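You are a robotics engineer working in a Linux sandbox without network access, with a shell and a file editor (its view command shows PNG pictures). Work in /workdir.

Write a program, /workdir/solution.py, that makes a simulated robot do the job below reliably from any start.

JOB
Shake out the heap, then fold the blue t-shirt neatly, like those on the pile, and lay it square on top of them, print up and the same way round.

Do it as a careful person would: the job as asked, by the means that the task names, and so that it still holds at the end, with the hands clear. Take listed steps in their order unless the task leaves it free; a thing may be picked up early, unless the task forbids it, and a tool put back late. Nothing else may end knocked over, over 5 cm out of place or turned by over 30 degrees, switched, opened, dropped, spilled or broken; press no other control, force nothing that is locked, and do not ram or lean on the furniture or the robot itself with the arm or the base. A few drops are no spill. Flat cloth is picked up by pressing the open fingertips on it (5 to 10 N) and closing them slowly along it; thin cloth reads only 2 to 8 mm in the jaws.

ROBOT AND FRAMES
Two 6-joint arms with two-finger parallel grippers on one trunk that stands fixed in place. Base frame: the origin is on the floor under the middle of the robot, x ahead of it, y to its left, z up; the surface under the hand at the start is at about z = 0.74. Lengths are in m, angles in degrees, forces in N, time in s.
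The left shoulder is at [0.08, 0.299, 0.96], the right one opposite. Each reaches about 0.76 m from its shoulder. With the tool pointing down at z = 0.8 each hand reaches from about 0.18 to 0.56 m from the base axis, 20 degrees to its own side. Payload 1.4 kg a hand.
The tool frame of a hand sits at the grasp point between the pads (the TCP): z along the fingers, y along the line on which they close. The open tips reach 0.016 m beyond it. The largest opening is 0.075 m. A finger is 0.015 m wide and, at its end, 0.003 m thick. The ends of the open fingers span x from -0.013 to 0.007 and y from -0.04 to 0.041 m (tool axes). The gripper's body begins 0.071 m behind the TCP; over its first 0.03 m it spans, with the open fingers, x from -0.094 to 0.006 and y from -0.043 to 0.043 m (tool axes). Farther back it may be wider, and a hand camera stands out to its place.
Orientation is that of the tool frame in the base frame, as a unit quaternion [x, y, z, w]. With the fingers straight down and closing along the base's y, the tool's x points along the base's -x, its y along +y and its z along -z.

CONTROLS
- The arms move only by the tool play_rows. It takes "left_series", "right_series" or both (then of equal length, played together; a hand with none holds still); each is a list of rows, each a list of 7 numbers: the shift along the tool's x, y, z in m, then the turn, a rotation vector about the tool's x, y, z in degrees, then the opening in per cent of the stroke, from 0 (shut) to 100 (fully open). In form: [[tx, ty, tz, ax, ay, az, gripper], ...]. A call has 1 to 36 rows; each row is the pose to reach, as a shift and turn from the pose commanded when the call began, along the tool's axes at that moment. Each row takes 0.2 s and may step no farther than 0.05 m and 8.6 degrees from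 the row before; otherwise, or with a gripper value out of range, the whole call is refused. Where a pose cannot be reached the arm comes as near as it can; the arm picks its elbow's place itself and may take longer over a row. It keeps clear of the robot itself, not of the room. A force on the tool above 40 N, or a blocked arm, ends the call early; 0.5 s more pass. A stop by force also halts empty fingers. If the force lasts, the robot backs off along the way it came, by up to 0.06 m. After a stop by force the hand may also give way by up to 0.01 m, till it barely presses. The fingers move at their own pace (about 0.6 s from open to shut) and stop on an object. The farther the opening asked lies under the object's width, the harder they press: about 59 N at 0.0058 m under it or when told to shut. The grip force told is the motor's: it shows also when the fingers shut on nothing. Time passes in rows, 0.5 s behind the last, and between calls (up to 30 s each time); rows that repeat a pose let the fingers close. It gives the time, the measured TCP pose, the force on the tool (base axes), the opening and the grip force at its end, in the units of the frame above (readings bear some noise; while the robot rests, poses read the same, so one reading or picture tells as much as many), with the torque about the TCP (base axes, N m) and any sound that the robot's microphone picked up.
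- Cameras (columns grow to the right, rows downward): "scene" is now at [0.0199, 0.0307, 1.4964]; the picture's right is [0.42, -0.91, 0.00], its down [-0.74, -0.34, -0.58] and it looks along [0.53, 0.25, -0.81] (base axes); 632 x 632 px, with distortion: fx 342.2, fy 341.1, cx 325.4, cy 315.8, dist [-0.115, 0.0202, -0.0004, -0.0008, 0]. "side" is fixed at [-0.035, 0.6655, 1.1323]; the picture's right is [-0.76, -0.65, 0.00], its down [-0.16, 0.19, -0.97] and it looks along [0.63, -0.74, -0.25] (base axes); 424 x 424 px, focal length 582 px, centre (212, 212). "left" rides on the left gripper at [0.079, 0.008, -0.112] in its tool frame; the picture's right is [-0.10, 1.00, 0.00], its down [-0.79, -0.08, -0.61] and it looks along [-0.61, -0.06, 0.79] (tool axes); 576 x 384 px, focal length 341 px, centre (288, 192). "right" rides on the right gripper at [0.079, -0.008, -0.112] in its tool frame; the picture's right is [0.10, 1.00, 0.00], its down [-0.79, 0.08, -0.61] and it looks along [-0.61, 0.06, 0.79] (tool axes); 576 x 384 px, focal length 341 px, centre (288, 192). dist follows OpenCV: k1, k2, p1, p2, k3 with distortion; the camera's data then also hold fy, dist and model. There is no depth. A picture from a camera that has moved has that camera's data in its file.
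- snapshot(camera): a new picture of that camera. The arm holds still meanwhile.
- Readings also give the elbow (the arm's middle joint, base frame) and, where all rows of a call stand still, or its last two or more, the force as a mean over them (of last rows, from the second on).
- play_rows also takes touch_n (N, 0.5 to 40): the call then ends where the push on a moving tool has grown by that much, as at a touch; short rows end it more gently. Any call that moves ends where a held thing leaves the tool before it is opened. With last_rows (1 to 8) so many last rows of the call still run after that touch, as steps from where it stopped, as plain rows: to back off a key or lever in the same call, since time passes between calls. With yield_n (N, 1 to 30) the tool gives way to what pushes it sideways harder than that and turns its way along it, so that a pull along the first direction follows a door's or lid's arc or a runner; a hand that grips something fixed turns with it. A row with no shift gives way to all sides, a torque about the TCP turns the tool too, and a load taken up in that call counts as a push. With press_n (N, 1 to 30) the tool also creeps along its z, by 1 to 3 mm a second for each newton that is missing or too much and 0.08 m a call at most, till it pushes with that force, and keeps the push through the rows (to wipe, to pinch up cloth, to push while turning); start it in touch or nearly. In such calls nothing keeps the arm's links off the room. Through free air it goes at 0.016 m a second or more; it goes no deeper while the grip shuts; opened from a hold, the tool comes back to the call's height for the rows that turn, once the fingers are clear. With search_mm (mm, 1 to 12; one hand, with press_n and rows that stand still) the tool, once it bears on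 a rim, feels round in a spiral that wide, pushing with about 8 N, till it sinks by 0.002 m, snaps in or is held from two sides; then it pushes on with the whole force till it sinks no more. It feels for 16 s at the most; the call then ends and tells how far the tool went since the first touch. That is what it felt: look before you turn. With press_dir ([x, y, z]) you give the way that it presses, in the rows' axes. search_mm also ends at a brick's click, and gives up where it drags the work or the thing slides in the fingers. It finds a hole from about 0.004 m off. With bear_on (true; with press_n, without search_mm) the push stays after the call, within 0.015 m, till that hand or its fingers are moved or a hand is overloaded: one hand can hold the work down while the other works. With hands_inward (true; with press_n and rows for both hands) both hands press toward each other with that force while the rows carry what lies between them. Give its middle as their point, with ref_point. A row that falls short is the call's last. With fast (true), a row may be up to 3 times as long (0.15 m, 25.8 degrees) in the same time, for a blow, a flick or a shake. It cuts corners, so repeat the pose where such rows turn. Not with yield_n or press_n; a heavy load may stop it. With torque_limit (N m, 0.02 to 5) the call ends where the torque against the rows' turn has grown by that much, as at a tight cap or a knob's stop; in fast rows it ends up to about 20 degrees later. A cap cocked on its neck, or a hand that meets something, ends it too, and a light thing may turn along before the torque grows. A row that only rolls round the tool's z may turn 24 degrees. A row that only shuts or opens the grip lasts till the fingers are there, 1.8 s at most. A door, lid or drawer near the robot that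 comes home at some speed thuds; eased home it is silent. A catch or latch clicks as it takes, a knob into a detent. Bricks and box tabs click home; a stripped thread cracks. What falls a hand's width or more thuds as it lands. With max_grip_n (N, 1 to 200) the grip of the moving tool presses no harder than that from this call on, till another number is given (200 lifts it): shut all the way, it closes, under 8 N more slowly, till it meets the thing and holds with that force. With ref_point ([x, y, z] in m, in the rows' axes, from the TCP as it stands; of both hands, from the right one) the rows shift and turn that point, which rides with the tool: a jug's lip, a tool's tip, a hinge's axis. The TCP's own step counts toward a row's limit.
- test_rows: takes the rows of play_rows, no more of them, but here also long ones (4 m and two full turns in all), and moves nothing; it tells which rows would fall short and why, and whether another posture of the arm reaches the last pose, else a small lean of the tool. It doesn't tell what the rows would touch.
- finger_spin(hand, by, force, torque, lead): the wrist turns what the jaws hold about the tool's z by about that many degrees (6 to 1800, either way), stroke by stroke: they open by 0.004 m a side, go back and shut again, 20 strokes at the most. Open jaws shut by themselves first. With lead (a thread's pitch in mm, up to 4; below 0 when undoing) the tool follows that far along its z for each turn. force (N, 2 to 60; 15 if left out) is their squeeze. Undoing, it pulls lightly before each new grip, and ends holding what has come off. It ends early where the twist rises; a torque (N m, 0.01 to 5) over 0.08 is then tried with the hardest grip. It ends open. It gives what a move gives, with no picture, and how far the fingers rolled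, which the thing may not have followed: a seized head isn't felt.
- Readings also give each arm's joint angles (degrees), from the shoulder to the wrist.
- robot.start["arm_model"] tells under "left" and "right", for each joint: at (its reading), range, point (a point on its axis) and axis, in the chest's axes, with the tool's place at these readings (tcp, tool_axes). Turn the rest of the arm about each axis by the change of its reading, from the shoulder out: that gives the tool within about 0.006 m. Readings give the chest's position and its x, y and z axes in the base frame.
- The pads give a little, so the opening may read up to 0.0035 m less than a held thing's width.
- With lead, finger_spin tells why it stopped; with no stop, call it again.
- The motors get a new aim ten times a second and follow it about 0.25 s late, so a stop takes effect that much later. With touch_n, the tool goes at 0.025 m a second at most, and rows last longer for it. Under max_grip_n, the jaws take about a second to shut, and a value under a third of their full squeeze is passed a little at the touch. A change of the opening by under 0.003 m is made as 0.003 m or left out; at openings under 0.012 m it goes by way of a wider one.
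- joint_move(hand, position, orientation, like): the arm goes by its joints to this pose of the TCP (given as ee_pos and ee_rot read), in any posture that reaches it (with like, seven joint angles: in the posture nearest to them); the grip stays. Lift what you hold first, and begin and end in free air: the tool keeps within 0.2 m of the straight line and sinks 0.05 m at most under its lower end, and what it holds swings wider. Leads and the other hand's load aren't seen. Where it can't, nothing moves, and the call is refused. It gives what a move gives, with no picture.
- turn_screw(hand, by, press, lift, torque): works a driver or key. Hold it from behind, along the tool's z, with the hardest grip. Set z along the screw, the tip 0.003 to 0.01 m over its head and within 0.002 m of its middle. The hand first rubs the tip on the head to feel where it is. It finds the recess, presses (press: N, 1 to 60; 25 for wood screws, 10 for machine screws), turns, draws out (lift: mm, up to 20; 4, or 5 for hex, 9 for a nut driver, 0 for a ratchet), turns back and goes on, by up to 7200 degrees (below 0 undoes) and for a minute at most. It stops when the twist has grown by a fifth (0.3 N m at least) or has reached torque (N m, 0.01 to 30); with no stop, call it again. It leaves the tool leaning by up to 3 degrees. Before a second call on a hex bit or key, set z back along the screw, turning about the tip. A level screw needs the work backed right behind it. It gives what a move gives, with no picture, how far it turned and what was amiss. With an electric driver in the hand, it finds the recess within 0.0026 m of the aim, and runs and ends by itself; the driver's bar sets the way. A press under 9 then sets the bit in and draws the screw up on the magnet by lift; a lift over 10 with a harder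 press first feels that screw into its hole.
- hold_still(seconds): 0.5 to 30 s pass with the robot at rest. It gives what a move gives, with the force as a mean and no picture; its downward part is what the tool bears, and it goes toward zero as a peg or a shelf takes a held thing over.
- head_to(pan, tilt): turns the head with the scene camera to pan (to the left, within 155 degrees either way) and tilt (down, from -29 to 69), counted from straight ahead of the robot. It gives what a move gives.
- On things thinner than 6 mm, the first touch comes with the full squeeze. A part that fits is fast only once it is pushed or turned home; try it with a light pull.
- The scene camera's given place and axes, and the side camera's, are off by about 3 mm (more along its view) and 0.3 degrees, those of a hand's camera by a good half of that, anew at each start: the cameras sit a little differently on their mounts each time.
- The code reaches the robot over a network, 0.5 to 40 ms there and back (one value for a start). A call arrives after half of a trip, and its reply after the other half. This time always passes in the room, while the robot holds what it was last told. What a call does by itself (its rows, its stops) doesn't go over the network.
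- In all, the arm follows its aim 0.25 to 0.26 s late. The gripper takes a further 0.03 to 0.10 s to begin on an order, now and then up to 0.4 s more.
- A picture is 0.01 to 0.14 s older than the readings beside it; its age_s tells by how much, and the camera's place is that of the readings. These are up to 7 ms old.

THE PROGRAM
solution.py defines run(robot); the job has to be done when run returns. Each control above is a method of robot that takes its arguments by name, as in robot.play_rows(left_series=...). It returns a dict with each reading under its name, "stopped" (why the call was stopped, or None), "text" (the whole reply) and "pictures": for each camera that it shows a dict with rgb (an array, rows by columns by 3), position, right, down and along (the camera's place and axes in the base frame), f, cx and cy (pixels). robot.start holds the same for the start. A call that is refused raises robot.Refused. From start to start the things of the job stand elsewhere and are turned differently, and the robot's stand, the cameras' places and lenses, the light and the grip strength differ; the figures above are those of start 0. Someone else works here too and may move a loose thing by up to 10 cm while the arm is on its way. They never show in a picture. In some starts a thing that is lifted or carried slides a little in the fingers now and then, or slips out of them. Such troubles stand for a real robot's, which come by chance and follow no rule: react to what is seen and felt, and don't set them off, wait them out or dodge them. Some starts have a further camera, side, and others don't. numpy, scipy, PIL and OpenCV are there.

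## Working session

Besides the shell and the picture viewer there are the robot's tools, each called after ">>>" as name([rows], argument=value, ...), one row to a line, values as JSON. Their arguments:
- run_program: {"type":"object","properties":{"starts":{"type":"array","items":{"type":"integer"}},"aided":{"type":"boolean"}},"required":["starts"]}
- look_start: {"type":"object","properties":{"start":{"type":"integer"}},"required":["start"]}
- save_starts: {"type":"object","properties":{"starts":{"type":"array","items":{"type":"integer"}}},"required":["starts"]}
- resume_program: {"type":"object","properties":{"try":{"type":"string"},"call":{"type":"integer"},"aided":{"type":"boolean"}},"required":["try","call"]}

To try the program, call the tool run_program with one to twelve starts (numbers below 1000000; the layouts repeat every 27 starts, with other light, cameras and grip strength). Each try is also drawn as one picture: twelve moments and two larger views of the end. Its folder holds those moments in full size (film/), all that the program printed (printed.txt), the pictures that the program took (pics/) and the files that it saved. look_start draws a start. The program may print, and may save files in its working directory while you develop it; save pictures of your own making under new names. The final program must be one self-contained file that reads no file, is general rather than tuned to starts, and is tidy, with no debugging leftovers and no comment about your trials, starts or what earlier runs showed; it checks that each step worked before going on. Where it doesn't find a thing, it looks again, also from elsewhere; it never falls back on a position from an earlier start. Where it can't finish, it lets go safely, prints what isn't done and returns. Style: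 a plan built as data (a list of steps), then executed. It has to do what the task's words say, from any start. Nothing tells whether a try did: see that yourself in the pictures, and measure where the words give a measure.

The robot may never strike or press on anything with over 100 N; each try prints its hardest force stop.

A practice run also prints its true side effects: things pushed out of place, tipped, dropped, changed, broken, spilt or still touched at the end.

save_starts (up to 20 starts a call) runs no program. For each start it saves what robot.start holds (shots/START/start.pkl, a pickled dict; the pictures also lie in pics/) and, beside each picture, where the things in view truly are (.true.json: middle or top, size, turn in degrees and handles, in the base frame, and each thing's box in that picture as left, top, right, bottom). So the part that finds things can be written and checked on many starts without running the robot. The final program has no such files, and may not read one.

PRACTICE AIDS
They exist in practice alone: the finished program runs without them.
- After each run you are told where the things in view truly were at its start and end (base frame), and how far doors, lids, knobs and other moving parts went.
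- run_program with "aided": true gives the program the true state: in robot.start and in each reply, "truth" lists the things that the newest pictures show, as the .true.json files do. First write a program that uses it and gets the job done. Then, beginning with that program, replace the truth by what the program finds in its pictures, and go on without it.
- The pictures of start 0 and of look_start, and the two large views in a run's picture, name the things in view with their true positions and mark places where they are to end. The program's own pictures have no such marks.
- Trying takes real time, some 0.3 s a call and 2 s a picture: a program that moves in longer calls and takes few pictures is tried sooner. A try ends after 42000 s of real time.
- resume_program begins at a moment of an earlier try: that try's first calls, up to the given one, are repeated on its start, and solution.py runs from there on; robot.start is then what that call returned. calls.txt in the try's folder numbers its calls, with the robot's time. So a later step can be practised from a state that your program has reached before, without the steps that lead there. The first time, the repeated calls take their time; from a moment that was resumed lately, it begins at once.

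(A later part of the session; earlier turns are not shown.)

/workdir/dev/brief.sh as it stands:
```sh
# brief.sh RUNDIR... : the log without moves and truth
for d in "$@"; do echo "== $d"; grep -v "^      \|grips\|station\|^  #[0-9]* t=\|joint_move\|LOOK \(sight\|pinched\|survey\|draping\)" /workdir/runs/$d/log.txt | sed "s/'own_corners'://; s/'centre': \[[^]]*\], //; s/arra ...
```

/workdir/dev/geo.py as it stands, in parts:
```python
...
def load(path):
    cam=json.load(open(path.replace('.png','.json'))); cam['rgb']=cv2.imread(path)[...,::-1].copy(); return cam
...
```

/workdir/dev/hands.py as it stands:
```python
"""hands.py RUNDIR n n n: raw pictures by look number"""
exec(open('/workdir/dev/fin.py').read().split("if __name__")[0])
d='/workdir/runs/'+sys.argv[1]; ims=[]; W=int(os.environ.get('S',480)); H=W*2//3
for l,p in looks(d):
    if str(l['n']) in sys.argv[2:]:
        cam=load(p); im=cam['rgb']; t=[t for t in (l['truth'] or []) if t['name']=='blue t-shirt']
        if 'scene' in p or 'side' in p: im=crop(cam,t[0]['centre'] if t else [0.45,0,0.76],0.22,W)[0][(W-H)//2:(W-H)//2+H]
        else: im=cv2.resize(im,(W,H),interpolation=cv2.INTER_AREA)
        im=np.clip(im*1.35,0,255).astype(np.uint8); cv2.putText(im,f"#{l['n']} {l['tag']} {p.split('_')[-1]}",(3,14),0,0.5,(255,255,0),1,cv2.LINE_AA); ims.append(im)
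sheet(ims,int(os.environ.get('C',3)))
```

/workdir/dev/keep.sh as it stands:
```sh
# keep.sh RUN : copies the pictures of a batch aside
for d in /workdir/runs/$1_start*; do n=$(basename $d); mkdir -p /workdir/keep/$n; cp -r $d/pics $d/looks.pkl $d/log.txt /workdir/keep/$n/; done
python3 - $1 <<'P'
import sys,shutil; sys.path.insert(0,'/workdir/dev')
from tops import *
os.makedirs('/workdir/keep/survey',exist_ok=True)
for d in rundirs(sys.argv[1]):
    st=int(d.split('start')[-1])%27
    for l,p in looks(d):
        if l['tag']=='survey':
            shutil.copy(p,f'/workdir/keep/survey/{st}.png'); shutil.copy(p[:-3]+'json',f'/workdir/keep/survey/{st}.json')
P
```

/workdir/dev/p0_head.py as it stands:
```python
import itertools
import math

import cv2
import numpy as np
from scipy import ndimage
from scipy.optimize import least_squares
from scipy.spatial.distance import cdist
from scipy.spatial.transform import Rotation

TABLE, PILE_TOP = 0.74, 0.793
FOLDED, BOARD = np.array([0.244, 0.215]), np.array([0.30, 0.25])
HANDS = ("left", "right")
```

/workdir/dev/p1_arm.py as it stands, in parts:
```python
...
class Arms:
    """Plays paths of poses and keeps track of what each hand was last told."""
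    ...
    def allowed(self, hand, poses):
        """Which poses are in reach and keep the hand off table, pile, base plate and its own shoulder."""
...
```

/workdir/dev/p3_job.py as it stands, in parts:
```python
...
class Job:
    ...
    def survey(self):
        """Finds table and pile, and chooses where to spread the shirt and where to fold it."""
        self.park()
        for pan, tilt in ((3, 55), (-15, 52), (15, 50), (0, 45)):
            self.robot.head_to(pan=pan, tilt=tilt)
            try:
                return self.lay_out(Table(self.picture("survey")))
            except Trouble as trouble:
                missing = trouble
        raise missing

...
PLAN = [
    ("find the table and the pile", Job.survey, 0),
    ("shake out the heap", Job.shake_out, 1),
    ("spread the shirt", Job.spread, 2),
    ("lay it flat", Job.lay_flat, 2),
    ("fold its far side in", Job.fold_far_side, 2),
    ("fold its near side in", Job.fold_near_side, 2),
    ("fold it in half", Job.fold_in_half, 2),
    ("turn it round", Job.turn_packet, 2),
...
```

```bash
cd /workdir; sh dev/keep.sh 027; for d in runs/027_start*; do echo "== $d: $(grep -h "^STEP\|^TROUBLE\|^TIME\|^END\|Error" $d/log.txt | sed 's/STEP //; s/find the table and the pile/survey/; s/shake out the heap/shake/; s/spread the shirt/spread/; s/fold its //; s/ side in//; s/fold it in //; s/lay it //' | cut -c1-90 | tr '\n' ';')"; done
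```

```text
== runs/027_start108: survey t 0.0;shake t 3.4;spread t 19.2;flat t 76.6;far t 114.8;TROUBLE row 2 steps farther than a row can; nothing moved;END 123.9;
== runs/027_start109: survey t 0.0;shake t 3.4;spread t 19.1;flat t 75.1;TROUBLE the shirt does not lie flat on its back;spread t 113.7;TROUBLE the shirt does not open;spread t 176.4;TROUBLE the shirt does not open;spread t 176.4;TROUBLE the shirt does not open;spread t 176.4;TROUBLE the shirt does not open;spread t 176.4;TROUBLE the shirt does not open;spread t 176.4;TROUBLE the shirt does not open;END 176.4;
== runs/027_start110: survey t 0.0;shake t 3.1;spread t 18.1;flat t 69.3;TROUBLE the shirt does not lie flat on its back;spread t 126.2;TIME UP;END 207.1;
== runs/027_start111: survey t 0.0;shake t 3.5;spread t 19.4;flat t 104.0;far t 121.7;TROUBLE row 2 steps farther than a row can; nothing moved;END 129.7;
== runs/027_start112: survey t 0.0;shake t 3.4;spread t 18.3;flat t 61.3;far t 86.9;near t 101.2;half t 116.8;turn it round t 137.6;on the pile t 151.8;END 179.9;
== runs/027_start113: survey t 0.0;shake t 3.4;spread t 24.3;flat t 82.5;far t 103.8;near t 122.7;half t 142.9;TROUBLE the fingers catch no cloth;END 164.1;
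== runs/027_start114: survey t 0.0;shake t 3.5;spread t 19.9;flat t 55.1;far t 73.4;near t 92.5;half t 114.4;TROUBLE the cloth is out of reach;END 122.3;
== runs/027_start116: survey t 0.0;shake t 3.4;spread t 23.1;flat t 119.9;far t 146.2;near t 165.8;half t 183.4;TROUBLE the cloth is out of reach;END 190.9;
== runs/027_start121: survey t 0.0;shake t 3.6;spread t 18.7;flat t 76.7;far t 94.4;near t 114.5;half t 136.9;TROUBLE the cloth is out of reach;END 144.3;
== runs/027_start123: survey t 0.0;shake t 3.1;spread t 27.6;flat t 84.1;far t 105.4;near t 125.3;half t 142.4;TROUBLE the cloth is out of reach;END 150.1;
== runs/027_start124: survey t 0.0;shake t 3.5;spread t 18.8;TROUBLE the shirt does not open;spread t 58.3;flat t 115.3;TROUBLE the shirt does not lie flat on its back;spread t 182.3;TIME UP;END 202.5;
== runs/027_start129: survey t 0.0;shake t 3.4;spread t 19.2;flat t 75.7;far t 92.6;near t 108.1;half t 129.6;TROUBLE the cloth is out of reach;END 137.5;
```

```bash
cd /workdir; S=300 C=6 python3 dev/all.py 027 "flat,one side,strip" 108 111 112 113 114 116 121 123 129; W=150 sh dev/brief.sh 027_start112 027_start113 027_start114 | awk '/^==/{p=0;print} /STEP fold its far/{p=1} p' | grep -v LOOK
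```

```text
== 027_start112
STEP fold its far side in t 86.9
  collar match 0.76 turn -4
  located   2.   3. -11.  1.4  2.6 -2.  cost 80 358 70 0
  located  1.  7. -0.  1.4 -2.7  0.7 cost 16 191 0 22
STEP fold its near side in t 101.2
  one side misfit 0.0038 0.495 0.346 -82.5  0.138 -0.207
  0.427 -0.158
  located   6.   8. -18.  2.4  0.5 -1.  cost 91 267
  located  0. 10. -3. -1.3 -2.2  0.2 cost 14 215
  drawn misfit 0.0082 0.457 0.316 -83.325  0.138 -0.223
  0.42  -0.166  0.15   0.004
  0.42  -0.053
STEP fold it in half t 116.8
  strip 0.476 0.079 -83.5 0.478 0.204 -0.2360 0.2366 {left: 0.527 0.3   right: 0.384 0.29 }
  located   2.   6. -20.  4.9  2.4 -2.  cost 24 287
  located 4. 1. 7.  1.3 -1.1 -0.5 cost 23 227
  located   5.  -1. -16.  2.6  2.2 -2.  cost 22 195
  located  4. 17. -1. -1.3  1.4  1.5 cost 24 174
  MISS right
  hem misfit 0.0026  0.503 -0.109 -82.675 -0.453  0.07  -0.426 -0.079 -0.214  0.075 -0.22  -0.068
STEP turn it round t 137.6
  packet  0.486 -0.012 -76.5 0.234 0.225
STEP lay it on the pile t 151.8
  packet 0.433 0.074 -16.5 0.229 0.223
  held {left: 0.185 0.073 right:  0.19  -0.064}
END 179.9
== 027_start113
STEP fold its far side in t 103.8
  collar match 0.25 turn -3
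  located -3.  1. -4. -0.5  0.2 -1.4 cost 65 351 88 0
  located -5. -5. -6. -0.9  2.  -0.7 cost 47 248 0 0
STEP fold its near side in t 122.7
  one side misfit 0.0019 0.477 0.368 -75.25  0.1   -0.216
  0.454 -0.162
  located  1.  2. -7. -0.9 -0.3 -2.6 cost 50 234
  located -5. -4. -6. -0.5  1.4 -1.7 cost 88 266
  drawn misfit 0.0066 0.403 0.341 -73.05  0.098 -0.206
  0.452 -0.164  0.11  -0.012
  0.452 -0.063
STEP fold it in half t 142.9
  strip 0.461 0.105 -73.5 0.475 0.213 -0.2342 0.2361 {left: 0.481 0.327 right: 0.335 0.307}
  located  2.  2. -8.  1.4  3.1 -2.  cost 26 304
  located  1. -6. -3.  0.6  2.1 -1.7 cost 11 393
  located  4. -1. -9.  0.1  0.5 -2.6 cost 17 188
  located   4.   1. -12. -2.3  1.7  0.5 cost 15 135
  MISS right
  MISS right
  MISS right
TROUBLE the fingers catch no cloth
END 164.1
== 027_start114
STEP fold its far side in t 73.4
  collar match 0.57 turn 1
  located  1. -2. -0. -1.2 -4.4 -2.3 cost 75 319 155 0
  located -1. -1. -6.  1.5 -2.   7.1 cost 52 270 0 0
STEP fold its near side in t 92.5
  one side misfit 0.0025 0.489 0.383 -77.55  0.125 -0.246
  0.461 -0.17 
  located  -0. -10.   4. -1.8 -2.6 -3.1 cost 83 177
  located -3. -1. -5.  1.2 -2.3  6.9 cost 37 255
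  drawn misfit 0.0060 0.436 0.352 -75.675  0.119 -0.246
  0.461 -0.174  0.131  0.041
  0.461 -0.048
STEP fold it in half t 114.4
  strip 0.504 0.113 -79.5 0.47  0.202 -0.2333 0.2322 {left: 0.536 0.304 right: 0.391 0.327}
  located  3. -3.  4. -1.5 -0.1 -1.3 cost 31 290
  located   9. -14.  -8. -2.4 -0.5  8.5 cost 24 300
TROUBLE the cloth is out of reach
END 122.3
```

View /workdir/tmp/a.jpg

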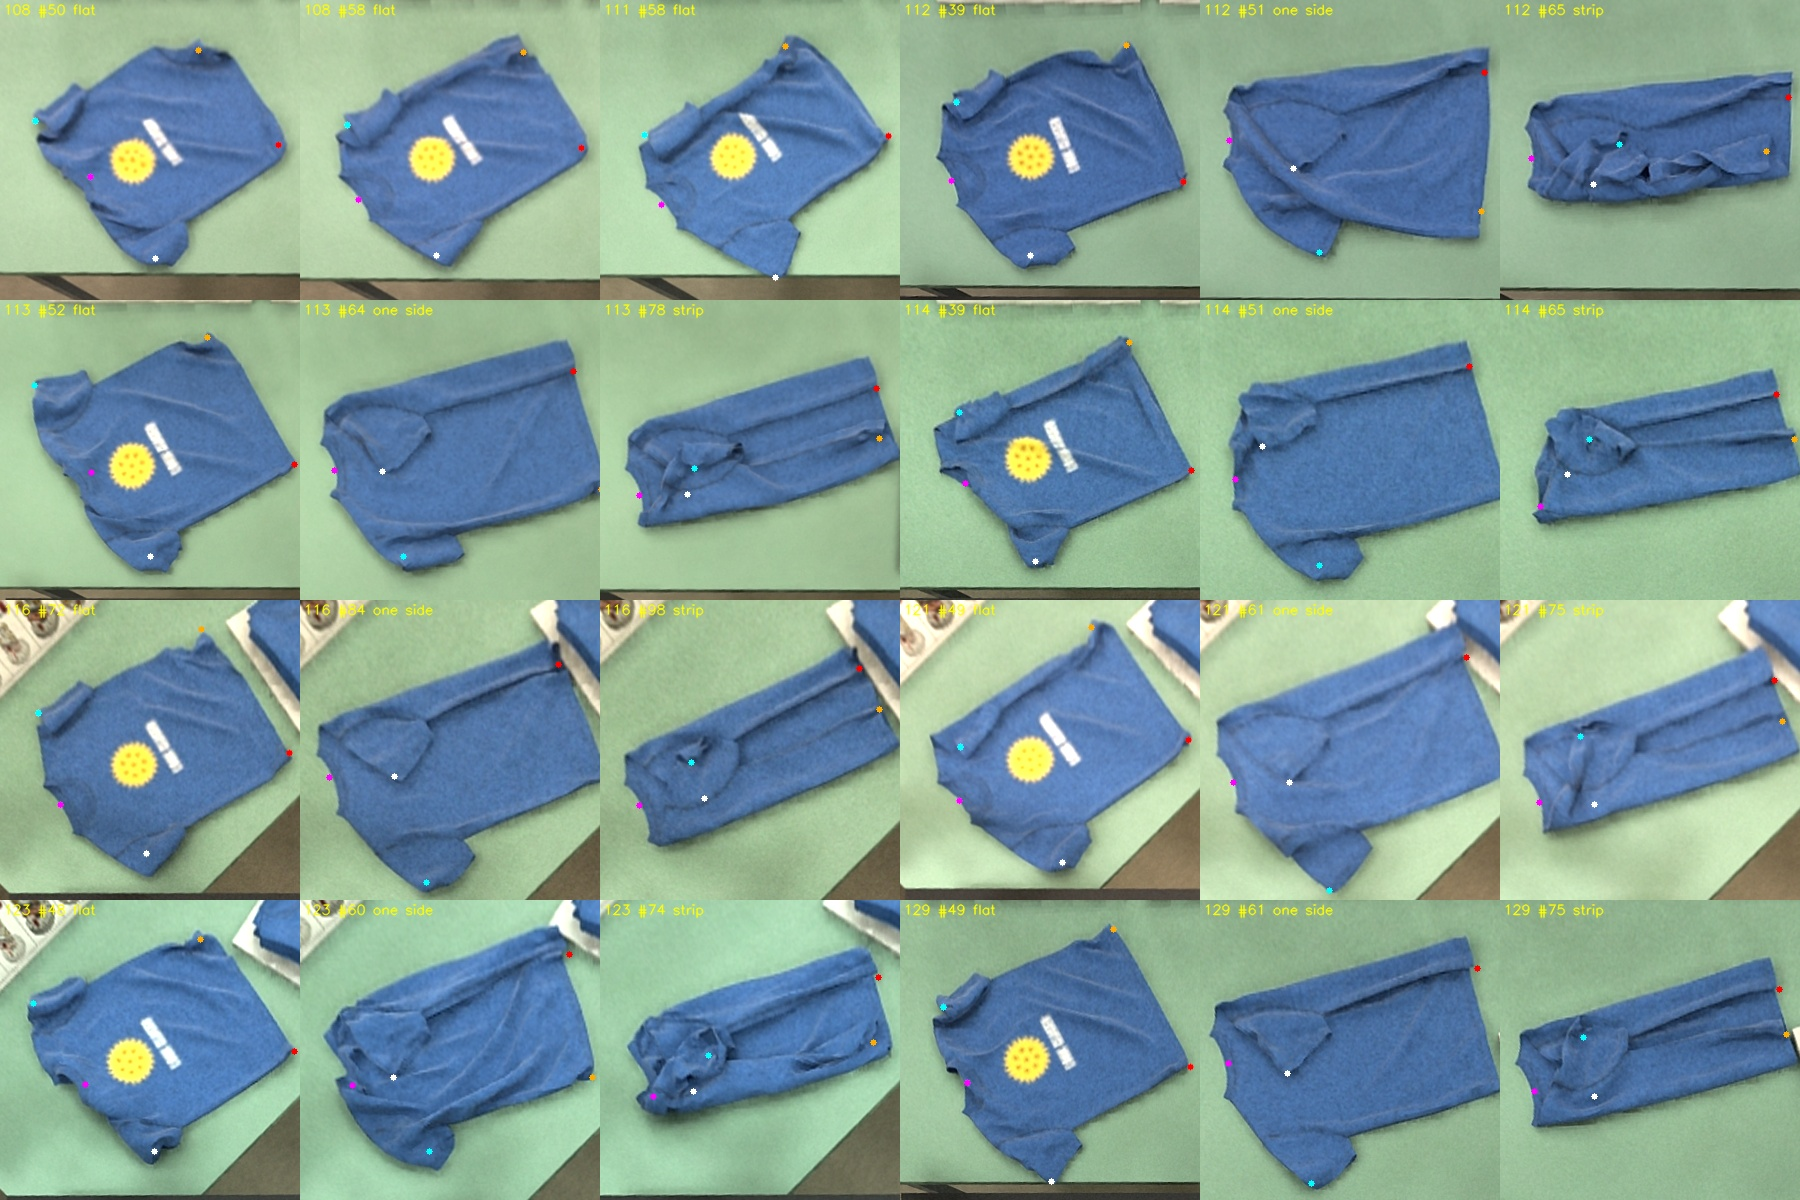

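```bash
cd /workdir && for s in 114 116 121 123 129; do grep "grips" runs/027_start$s/log.txt | tail -1 | tr -d "[]'(),:" | sed 's/array//g' | cut -c1-200; done; for s in 108 111; do grep -B7 "^TROUBLE" runs/027_start$s/log.txt | grep -v LOOK | cut -c1-200; done; echo; awk '/STEP fold it in half/{p=1} p' runs/027_start113/log.txt | grep -v "LOOK\|located" | tr -d "[]'(),:" | sed 's/array//g' | cut -c1-170 | tail -32; S=360 C=5 python3 dev/all.py 027 "packet,hanging,hanging:side,placed held,final" 112
```

```text
  grips {left 0.536 0.304 right 0.391 0.327} {left   0.531   0.304   0.725 -14.5     8.      0.    right  0.37   0.287  0.711 60.5   41.     0.   } 0.069
  grips {left 0.472 0.401 right 0.334 0.357} {left  0.468  0.4    0.728 -0.5    8.     0.    right  0.314  0.31   0.71  56.5   41.     0.   } 0.101
  grips {left 0.503 0.386 right 0.366 0.352} {left  0.499  0.386  0.726 -5.     8.     0.    right  0.341  0.299  0.71  58.    41.     0.   } 0.106
  grips {left 0.482 0.37  right 0.346 0.35 } {left  0.478  0.369  0.728 -8.5    8.     0.    right  0.326  0.303  0.711 54.5   41.     0.   } 0.092
  grips {left 0.508 0.352 right 0.371 0.33 } {left  0.504  0.351  0.726 -8.5    8.     0.    right  0.352  0.29   0.711 48.5   41.     0.   } 0.087
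      l [0.356 0.334 0.806] y-60 t5 b0 err=[ 4  3 -1] F=[0 0 3] w=38.1
      r [ 0.553 -0.036  0.806] y93 t34 b0 err=[4 7 2] F=[-5 -2  1] w=37.1
      TEXT ["right hand out of reach, approached as far as the arm can: row 14 (row 14: the arm can't take that pose from this posture; short by 0.003 m and 10.0 degrees)"]
  #60 t=119.7 real=1324 rows=9
      l [0.356 0.334 0.798] y-60 t5 b0 err=[ 0  1 -1] F=[0 1 4] w=38.1
      r [ 0.553 -0.036  0.798] y95 t34 b0 err=[ 5 -1 12] F=[-6 -2  4] w=37.1
      TEXT ["right hand out of reach, approached as far as the arm can: row 3 (row 3: the arm can't take that pose from this posture; short by 0.003 m and 10.0 degrees)"]
TROUBLE row 2 steps farther than a row can; nothing moved
STEP fold its far side in t 121.7
  collar match 0.78 turn 1
  grips {'left': array([0.34 , 0.298]), 'right': array([ 0.554, -0.04 ])} {'left': array([  0.336,   0.298,   0.728, -56.242,   5.   ,   0.   ]), 'right': array([  0.547,  -0.044,   0.72 , 135.758, -1
  #59 t=125.3 real=1469 rows=19
      l [0.336 0.298 0.83 ] y-56 t5 b0 err=[2 3 4] F=[1 1 2] w=37.0
      r [ 0.547 -0.044  0.83 ] y94 t34 b0 err=[1 3 5] F=[-5 -2  0] w=37.4
      TEXT ["right hand out of reach, approached as far as the arm can: row 13 (row 13: the arm can't take that pose from this posture; short by 0.003 m and 11.0 degrees)"]
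TROUBLE row 2 steps farther than a row can; nothing moved

      r  0.17  -0.55   0.965 y-60 t5 b0 err= 0 -2 -1 F=-3  5 -4 w=36.1
  strip 0.461 0.105 -73.5 0.475 0.213 -0.23426972395165022 0.23619958114645873 {left 0.481 0.327 right 0.335 0.307}
  grips {left 0.569 0.011 right  0.424 -0.032} {left  0.56   0.015  0.718 -8.5   22.     0.    right  0.421 -0.035  0.726 26.5   27.     0.   } 0.038
  #79 t=148.4 real=1691 rows=10 gap=0.035
      l 0.56  0.015 0.79  y-8 t25 b0 err= 0 -4 15 F=2 0 4 w=36.4
      r  0.421 -0.035  0.79  y26 t30 b0 err=1 0 8 F=0 1 3 w=36.1
  grips {left 0.481 0.327 right 0.335 0.307} {left  0.477  0.327  0.728 -8.5    8.     0.    right  0.328  0.293  0.713 48.5   41.     0.   } 0.066
  #82 t=150.4 real=1693 rows=7 gap=0.043
      l 0.477 0.327 0.79  y-8 t8 b0 err= 2  4 11 F=1 0 3 w=36.4
      r 0.328 0.293 0.79  y48 t41 b0 err=-5  4 10 F=0 2 1 w=36.1
  grips {left 0.481 0.327 right 0.335 0.307} {left  0.473  0.328  0.733 -8.5    8.     0.    right  0.324  0.292  0.721 48.5   41.     0.   } 0.066
  #85 t=153.2 real=1714 rows=7
      l 0.473 0.328 0.733 y-8 t8 b0 err= 5  3 13 F=1 0 4 w=3.2
      r 0.324 0.292 0.721 y48 t41 b0 err= 7 15 34 F=-2 -4  6 w=0.0
  MISS right
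  grips {right 0.344 0.294} {right  0.333  0.279  0.721 48.5   38.     0.   } 0.064
  #86 t=155.8 real=1741 rows=8 gap=0.057
      r 0.333 0.279 0.718 y48 t38 b0 err= 7 14 35 F= -5 -12   5 w=0.0
  MISS right
  grips {right 0.352 0.28 } {right  0.341  0.267  0.722 48.5   35.     0.   } 0.035
  #87 t=158.9 real=1773 rows=8 gap=0.051
      r 0.341 0.267 0.716 y48 t35 b0 err= 9 15 36 F=-1 -1  7 w=0.0
  MISS right
TROUBLE the fingers catch no cloth
  #88 t=160.0 real=1786 rows=1
      r 0.341 0.267 0.716 y48 t35 b0 err= 8 18 37 F=-3 -6  5 w=37.9
  #89 t=161.6 real=1803 rows=4
      l 0.467 0.329 0.803 y-8 t8 b0 err=  1   3 -11 F=-1 -1 -1 w=37.2
  #90 t=164.1 real=1813 rows=10 gap=0.042
      l 0.17  0.55  0.965 y60 t5 b0 err= 1  2 -2 F=-3 -3 -4 w=37.2
      r  0.17  -0.55   0.965 y-60 t5 b0 err=-1 -3 -4 F=-2 -1 -2 w=38.0
END 164.1
```

View /workdir/tmp/a.jpg

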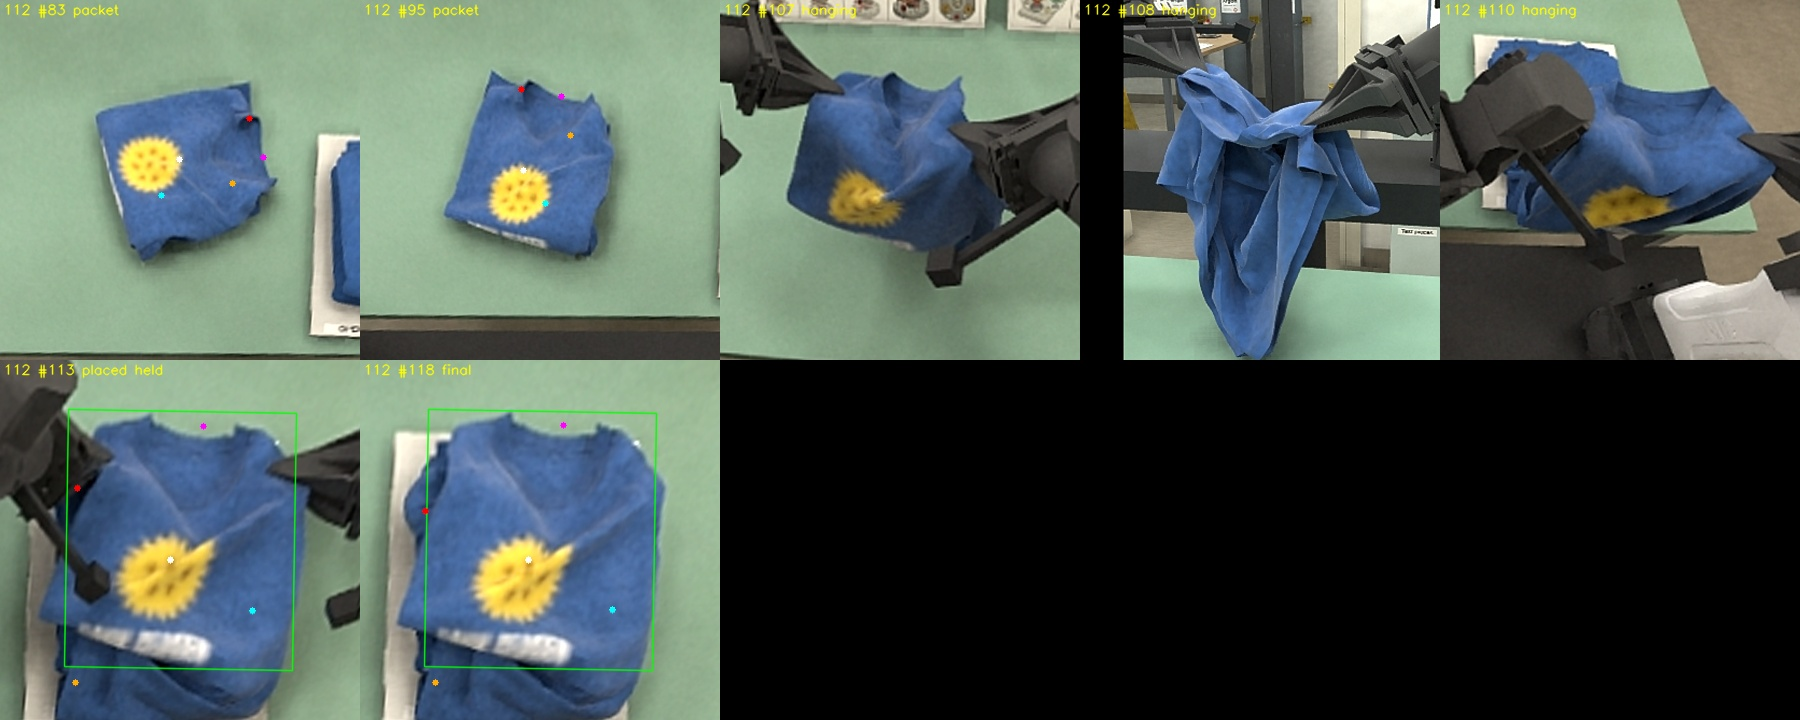

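```bash
cd /workdir && awk '/STEP turn/{p=1} p' runs/027_start112/log.txt | tr -d "[]'(),:" | sed 's/array//g; s/LOOK \([a-z]*\) .*/LOOK \1/' | cut -c1-170 | head -44; S=560 C=3 python3 dev/hands.py 027_start112 86 88 90 98 99 101 102 104 105
```

```text
STEP turn it round t 137.6
  #82 t=140.2 real=1522 rows=9 gap=0.040
      l 0.17  0.55  0.965 y60 t5 b0 err=-3  8 -2 F=-2 -4 -4 w=36.1
      r  0.17  -0.55   0.965 y-60 t5 b0 err= 5 -3  2 F=-1  5 -4 w=36.1
  #83 LOOK packet
  packet  0.486 -0.012 -76.5 0.234 0.225
  #84 t=142.2 real=1524 rows=6
      l 0.529 0.118 0.86  y28 t0 b-65 err=-9  6 -7 F=-6  0  2 w=45.0
  #85 t=143.7 real=1525 rows=5
      l 0.519 0.13  0.76  y28 t0 b-65 err=-4  1 20 F=-9  4 10 w=44.7
  #86 LOOK pinched
  #87 t=145.2 real=1538 rows=5
      l 0.537 0.097 0.776 y28 t0 b-65 err=0 3 9 F=-6  2  3 w=45.0
  #88 LOOK pinched
  #89 t=147.1 real=1561 rows=5
      l 0.54  0.092 0.752 y28 t0 b-65 err= 2  1 13 F=-5  2  6 w=3.6
  #90 LOOK pinched
  #91 t=150.3 real=1605 rows=13
      l 0.353 0.183 0.76  y90 t0 b-23 err=22 -7  9 F= 4  0 -2 w=3.6
  #92 LOOK draped
  #93 t=151.8 real=1622 rows=5
      l 0.276 0.204 0.82  y90 t0 b-23 err=15 -5  5 F=0 2 1 w=33.8
STEP lay it on the pile t 151.8
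  #94 t=153.4 real=1625 rows=5
      l 0.17  0.55  0.965 y60 t5 b0 err= 5  1 -4 F=-2 -4 -1 w=36.7
  #95 LOOK packet
  packet 0.433 0.074 -16.5 0.229 0.223
  #96 t=155.9 real=1627 rows=6
      l 0.502 0.169 0.86  y24 t0 b-65 err=-10   5  -3 F=-5 -2  2 w=44.7
      r  0.442 -0.036  0.86  y-56 t0 b65 err=-6  2 -5 F=-2 -2  3 w=45.2
  #97 t=157.8 real=1628 rows=7
      l 0.493 0.181 0.76  y24 t0 b-65 err=-7  0 18 F=-8  2  9 w=44.5
      r  0.427 -0.052  0.744 y-56 t0 b59 err=0 3 3 F= 1  0 -5 w=45.2
  #98 LOOK pinched
  #99 LOOK pinched
  #100 t=159.3 real=1637 rows=5
      l 0.517 0.128 0.774 y24 t0 b-65 err=-5  1  8 F=-6  1  5 w=44.7
      r  0.475 -0.02   0.743 y-56 t0 b65 err= 4 -1 10 F=-2 -3  4 w=45.2
  #101 LOOK pinched
  #102 LOOK pinched
  #103 t=166.1 real=1727 rows=5
      l 0.519 0.122 0.75  y24 t0 b-65 err= 0  0 15 F=-7  0  5 w=4.4
      r  0.48  -0.016  0.719 y-56 t0 b65 err= 6  1 16 F=-2 -2  7 w=4.2
  #104 LOOK pinched
```

View /workdir/tmp/a.jpg

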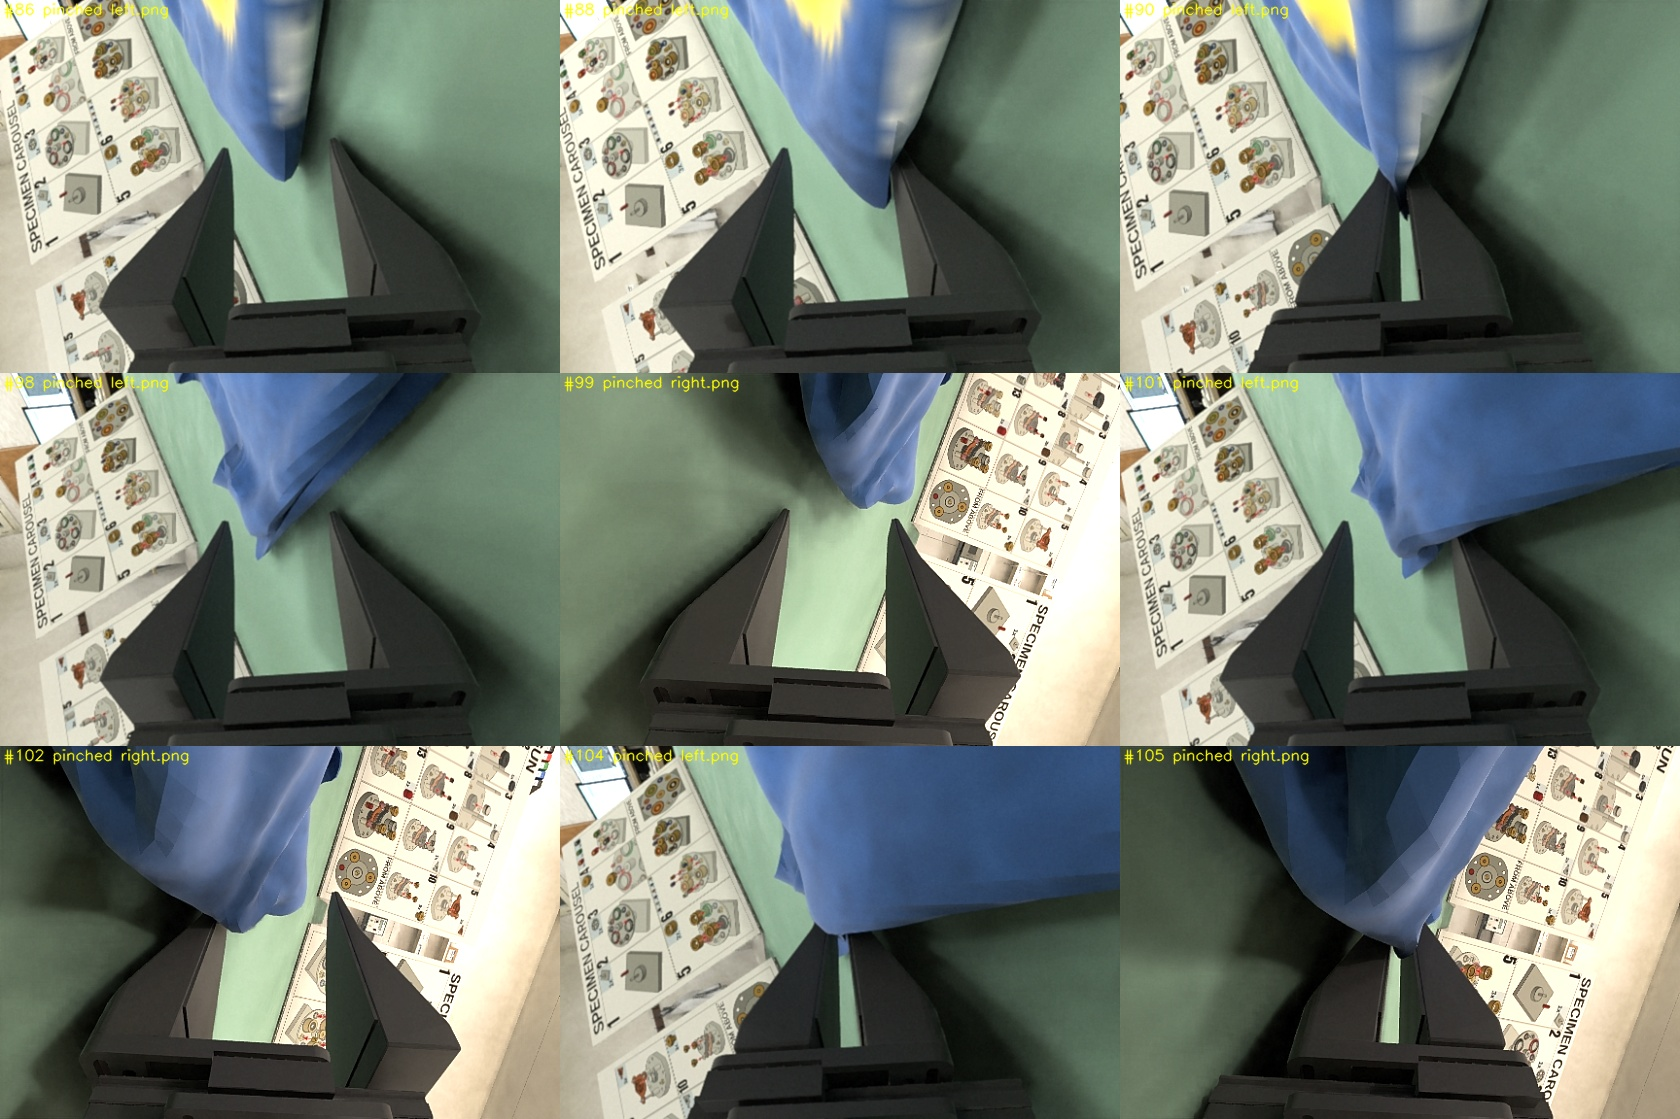

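```bash
cd /workdir && S=200 C=9 python3 dev/all.py 027 "laid,flat" 109 110 124; for s in 109 110 124; do echo == $s; grep "misfit\|^STEP\|TROUBLE\|MISS\|LOOK \(laid\|flat\)" runs/027_start$s/log.txt | sed "s/ {'centre.*lies_open': \([0-9.]*\).*/ o\1/; s/ misfit//; s/\[.*//; s/LOOK //; s/area //; s/STEP//" | head -48 | tr -s ' ' | tr '\n' ';' | cut -c1-1100; echo; done; for s in 112 113 114 116 121 123 129; do echo $s $(grep "station" runs/027_start$s/log.txt | sed -n 3p | awk '{printf "%.3f %.3f %.0f",$2,$3,$4}') $(grep "one side misfit\|drawn misfit" runs/027_start$s/log.txt | tr -d '[]' | sed 's/one side/down/' | awk '{printf "| %s %s %s %.0f ",$1,$4,$5,$6}') $(grep "  pile" runs/027_start$s/log.txt | tr -d '[](),' | sed 's/array//' | awk '{printf "| pile %s %s %.0f",$2,$3,$4}'); done
```

```text
== 109
 find the table and the pile t 0.0; shake out the heap t 3.4; spread the shirt t 19.1; #14 laid o0.21; #32 laid o0.6; body 0.0080 0.108 ; #41 laid o0.62; body 0.0019 0.113 ; lay it flat t 75.1; body 0.0019 0.113 ; #49 flat o0.91; flat 0.0044 0.170 sun 0.0000 ; #61 flat o0.63; flat 0.0055 0.117 sun 0.0013 ; body 0.0070 0.117 ;TROUBLE the shirt does not lie flat on its back; spread the shirt t 113.7; #62 laid o0.63; body 0.0070 0.117 ; #80 laid o0.35; #89 laid o0.54; body 0.0069 0.097 ; #90 laid o0.54; body 0.0069 0.097 ; #91 laid o0.54; body 0.0070 0.097 ; #92 laid o0.54; body 0.0069 0.097 ; #93 laid o0.54; body 0.0070 0.097 ; #94 laid o0.54; body 0.0070 0.097 ;TROUBLE the shirt does not open; spread the shirt t 176.4; #95 laid o0.54; body 0.0070 0.097 ; #96 laid o0.54; body 0.0069 0.097 ; #97 laid o0.54; body 0.0069 0.097 ; #98 laid o0.54; body 0.0070 0.097 ; #99 laid o0.54; body 0.0070 0.097 ; #100 laid o0.54; body 0.0070 0.097 ; #101 laid o0.54; body 0.0070 0.097 ;

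== 110
 find the table and the pile t 0.0; shake out the heap t 3.1; spread the shirt t 18.1; #14 laid o0.19; #31 laid o0.6; body 0.0080 0.107 ; #40 laid o0.59; body 0.0018 0.107 ; lay it flat t 69.3; body 0.0018 0.107 ; #48 flat o0.71; flat 0.0053 0.128 sun 0.0000 ; #60 flat o0.68; flat 0.0087 0.127 sun 0.0060 ; body 0.0077 0.127 ; #68 flat o0.58; flat 0.0074 0.105 sun 0.0052 ; body 0.0086 0.105 ;TROUBLE the shirt does not lie flat on its back; spread the shirt t 126.2; #69 laid o0.58; body 0.0086 0.105 ; #86 laid o0.38; #104 laid o0.57; body 0.0075 0.100 ;

== 124
 find the table and the pile t 0.0; shake out the heap t 3.5; spread the shirt t 18.8; #14 laid o0.19; #31 laid o0.35; #32 laid o0.35; #33 laid o0.35; #34 laid o0.35; #35 laid o0.35; #36 laid o0.35; #37 laid o0.35;TROUBLE the shirt does not open; spread the shirt t 58.3; #38 laid o0.35; #39 laid o0.35; #49 laid o0.63; body 0.0081 0.116 ; #66 laid o0.69; body 0.0027 0.127 ; lay it flat t 115.3; body 0.0027 0.127 ; #74 flat o0.92; flat 0.0033 0.172 sun 0.0000 ; #86 flat o0.6; flat 0.0050 0.114 sun 0.0035 ; body 0.0077 0.114 ; #94 flat o0.54; flat 0.0079 0.101 sun 0.0010 ; body 0.0092 0.101 ;TROUBLE the shirt does not lie flat on its back; spread the shirt t 182.3; #95 laid o0.54; body 0.0092 0.101 ;

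112 0.420 0.320 -80 | down 0.495 0.346 -82 | drawn 0.457 0.316 -83 | pile 0.39 -0.331 -0
113 0.404 0.336 -74 | down 0.477 0.368 -75 | drawn 0.403 0.341 -73 | pile 0.397 -0.286 -1
114 0.412 0.328 -76 | down 0.489 0.383 -78 | drawn 0.436 0.352 -76 | pile 0.436 -0.33 -19
116 0.356 0.376 -68 | down 0.443 0.42 -70 | drawn 0.391 0.41 -65 | pile 0.697 -0.129 35
121 0.356 0.368 -68 | down 0.453 0.413 -69 | drawn 0.412 0.416 -70 | pile 0.722 -0.139 45
123 0.372 0.368 -70 | down 0.456 0.443 -69 | drawn 0.409 0.395 -73 | pile 0.746 -0.144 59
129 0.396 0.344 -74 | down 0.486 0.373 -75 | drawn 0.42 0.403 -74 | pile 0.437 -0.29 20
```

View /workdir/tmp/a.jpg

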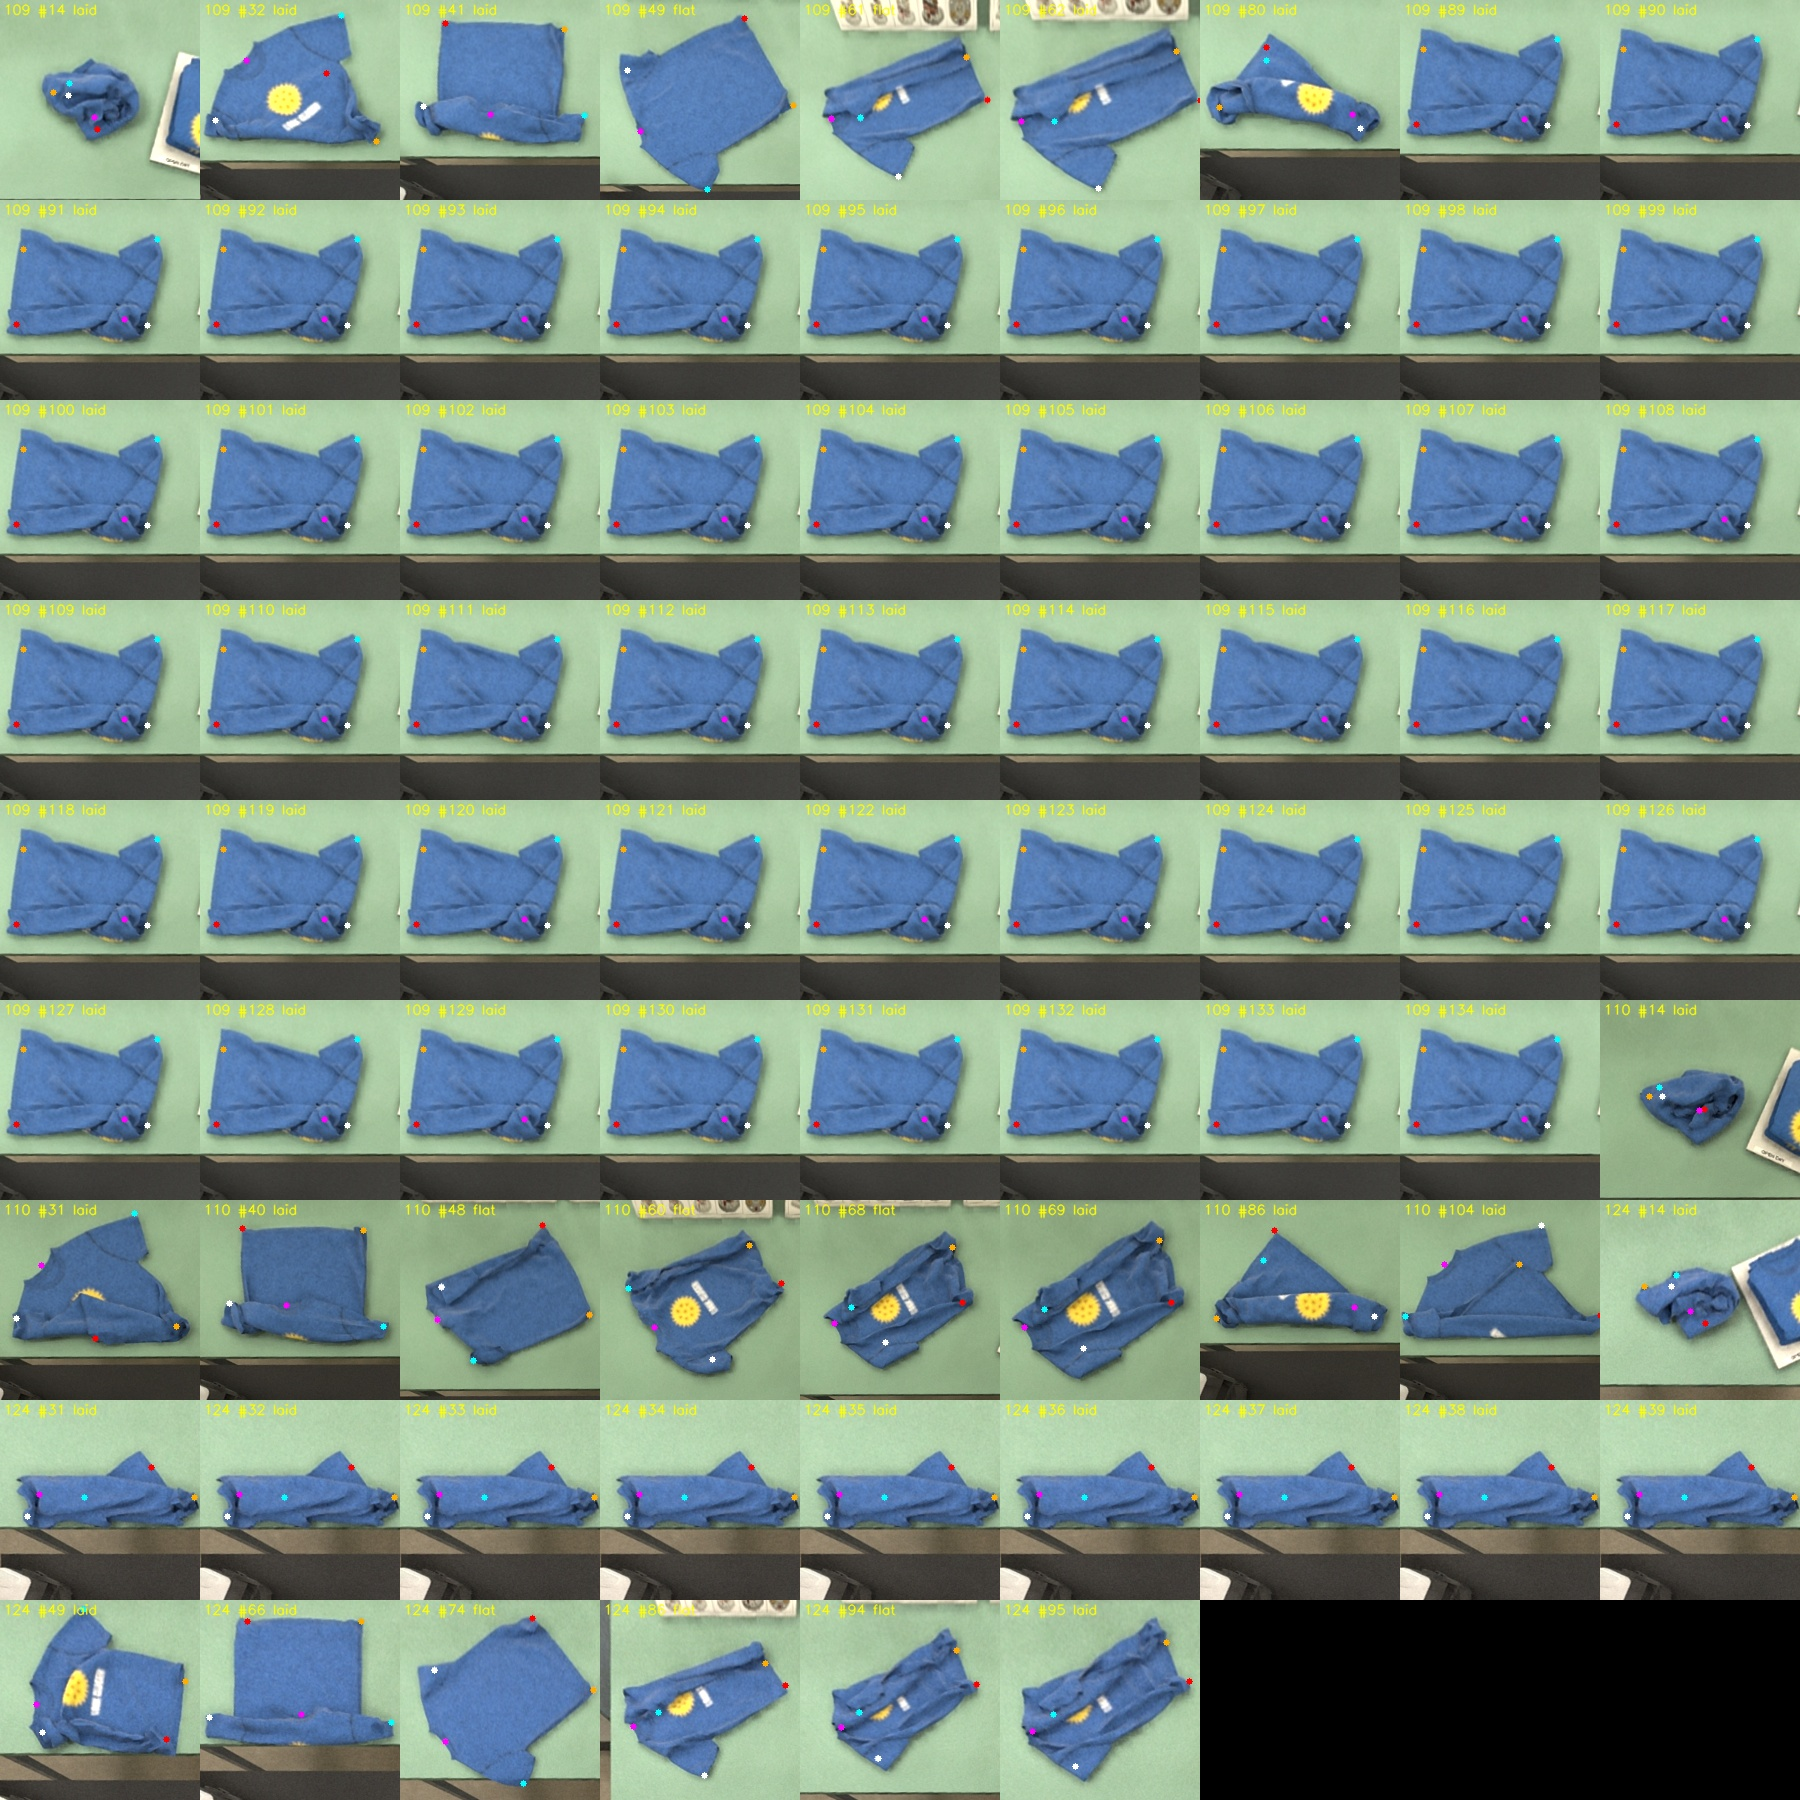

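```bash
cd /workdir && cat > tmp/r2.py <<'E'
import pickle,numpy as np
exec(open('dev/p0_head.py').read()); log=print; exec(open('dev/p1_arm.py').read())
A=Arms.__new__(Arms); A.pile=None; A.pile_top=PILE_TOP
for bank in (61,50):
  print('bank',bank,' most negative finger heading, left hand; rows x, cols y')
  ys=np.arange(-0.05,0.31,0.05); print('     ',*['%5.2f'%y for y in ys])
  for x in np.arange(0.5,0.71,0.025):
    row=[]
    for y in ys:
        hs=np.arange(-20,-170,-1.); P=np.array([[x,y,0.745,h+90,0,-bank] for h in hs]); ok=A.allowed('left',P)
        ok[:15]=ok[:15].any()
        row.append(hs[np.argmin(ok)-1] if ok.any() else 0)
    print('%.3f'%x,*['%5.0f'%r for r in row])
print('min tilt for radial pinch')
for r in np.arange(0.5,0.72,0.02):
    far=r-0.42; ts=np.arange(0,60.); P=np.array([[0.06+r-0.004-0.2*far**2,-0.3,0.728-0.06*far,0,t,0] for t in ts]); ok=A.allowed('right',P); print('%.2f'%r, ts[np.argmax(ok)] if ok.any() else None,end=' | ')
E
python3 tmp/r2.py; cat > tmp/miss.py <<'E'
import glob,re,numpy as np,pickle
rows=[]
for f in glob.glob('runs/0[12]*/moves.pkl'):
    try: M=pickle.load(open(f,'rb'))
    except Exception: continue
    for m in M:
        R=m.get('rows')
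        if not R or not isinstance(R[0],dict): continue
        for h in R[0]:
            a,b=R[0][h],R[-1][h]
            if len(b)<6 or not (a[-1]>30 and b[-1]==0 and b[2]<0.745): continue
            if len(b)==7 and abs(b[5])>5: continue
            rows.append((b[4],m['r'][h+'_gripper_width']<0.0007,h=='right'))
rows=np.array(rows,float); print(len(rows))
for lo,hi in ((-20,10),(10,20),(20,26),(26,31),(31,36),(36,60)):
    s=rows[(rows[:,0]>=lo)&(rows[:,0]<hi)]; print(lo,hi,len(s),s[:,1].sum())
E
python3 tmp/miss.py
```

```text
bank 61  most negative finger heading, left hand; rows x, cols y
      -0.05  0.00  0.05  0.10  0.15  0.20  0.25  0.30
0.500  -100  -101  -101  -100   -98   -95   -90   -84
0.525   -95   -96   -96   -95   -93   -89   -85   -79
0.550   -89   -91   -91   -90   -88   -84   -80   -75
0.575   -83   -85   -86   -85   -83   -79   -75   -70
0.600   -76   -79   -80   -79   -77   -75   -71   -66
0.625   -69   -72   -74   -74   -72   -69   -66   -61
0.650   -61   -65   -67   -67   -66   -64   -60   -56
0.675   -51   -56   -59   -60   -60   -58   -55   -50
0.700   -39   -47   -51   -52   -52   -51   -48   -44
bank 50  most negative finger heading, left hand; rows x, cols y
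      -0.05  0.00  0.05  0.10  0.15  0.20  0.25  0.30
0.500   -98  -101  -103  -103  -102  -100   -96   -90
0.525   -92   -95   -96   -97   -95   -93   -89   -83
0.550   -85   -88   -90   -90   -89   -86   -82   -77
0.575   -78   -82   -83   -84   -82   -80   -76   -71
0.600   -71   -74   -77   -77   -76   -74   -70   -65
0.625   -62   -67   -69   -70   -69   -67   -64   -59
0.650   -52   -58   -61   -63   -62   -60   -57   -53
0.675   -40   -48   -53   -55   -55   -53   -50   -46
0.700     0   -36   -43   -45   -46   -45   -43   -39
min tilt for radial pinch
0.50 2.0 | 0.52 7.0 | 0.54 11.0 | 0.56 15.0 | 0.58 19.0 | 0.60 23.0 | 0.62 28.0 | 0.64 32.0 | 0.66 36.0 | 0.68 41.0 | 0.70 None | 1009
-20 10 697 24.0
10 20 114 7.0
20 26 68 6.0
26 31 42 1.0
31 36 31 3.0
36 60 57 4.0
```

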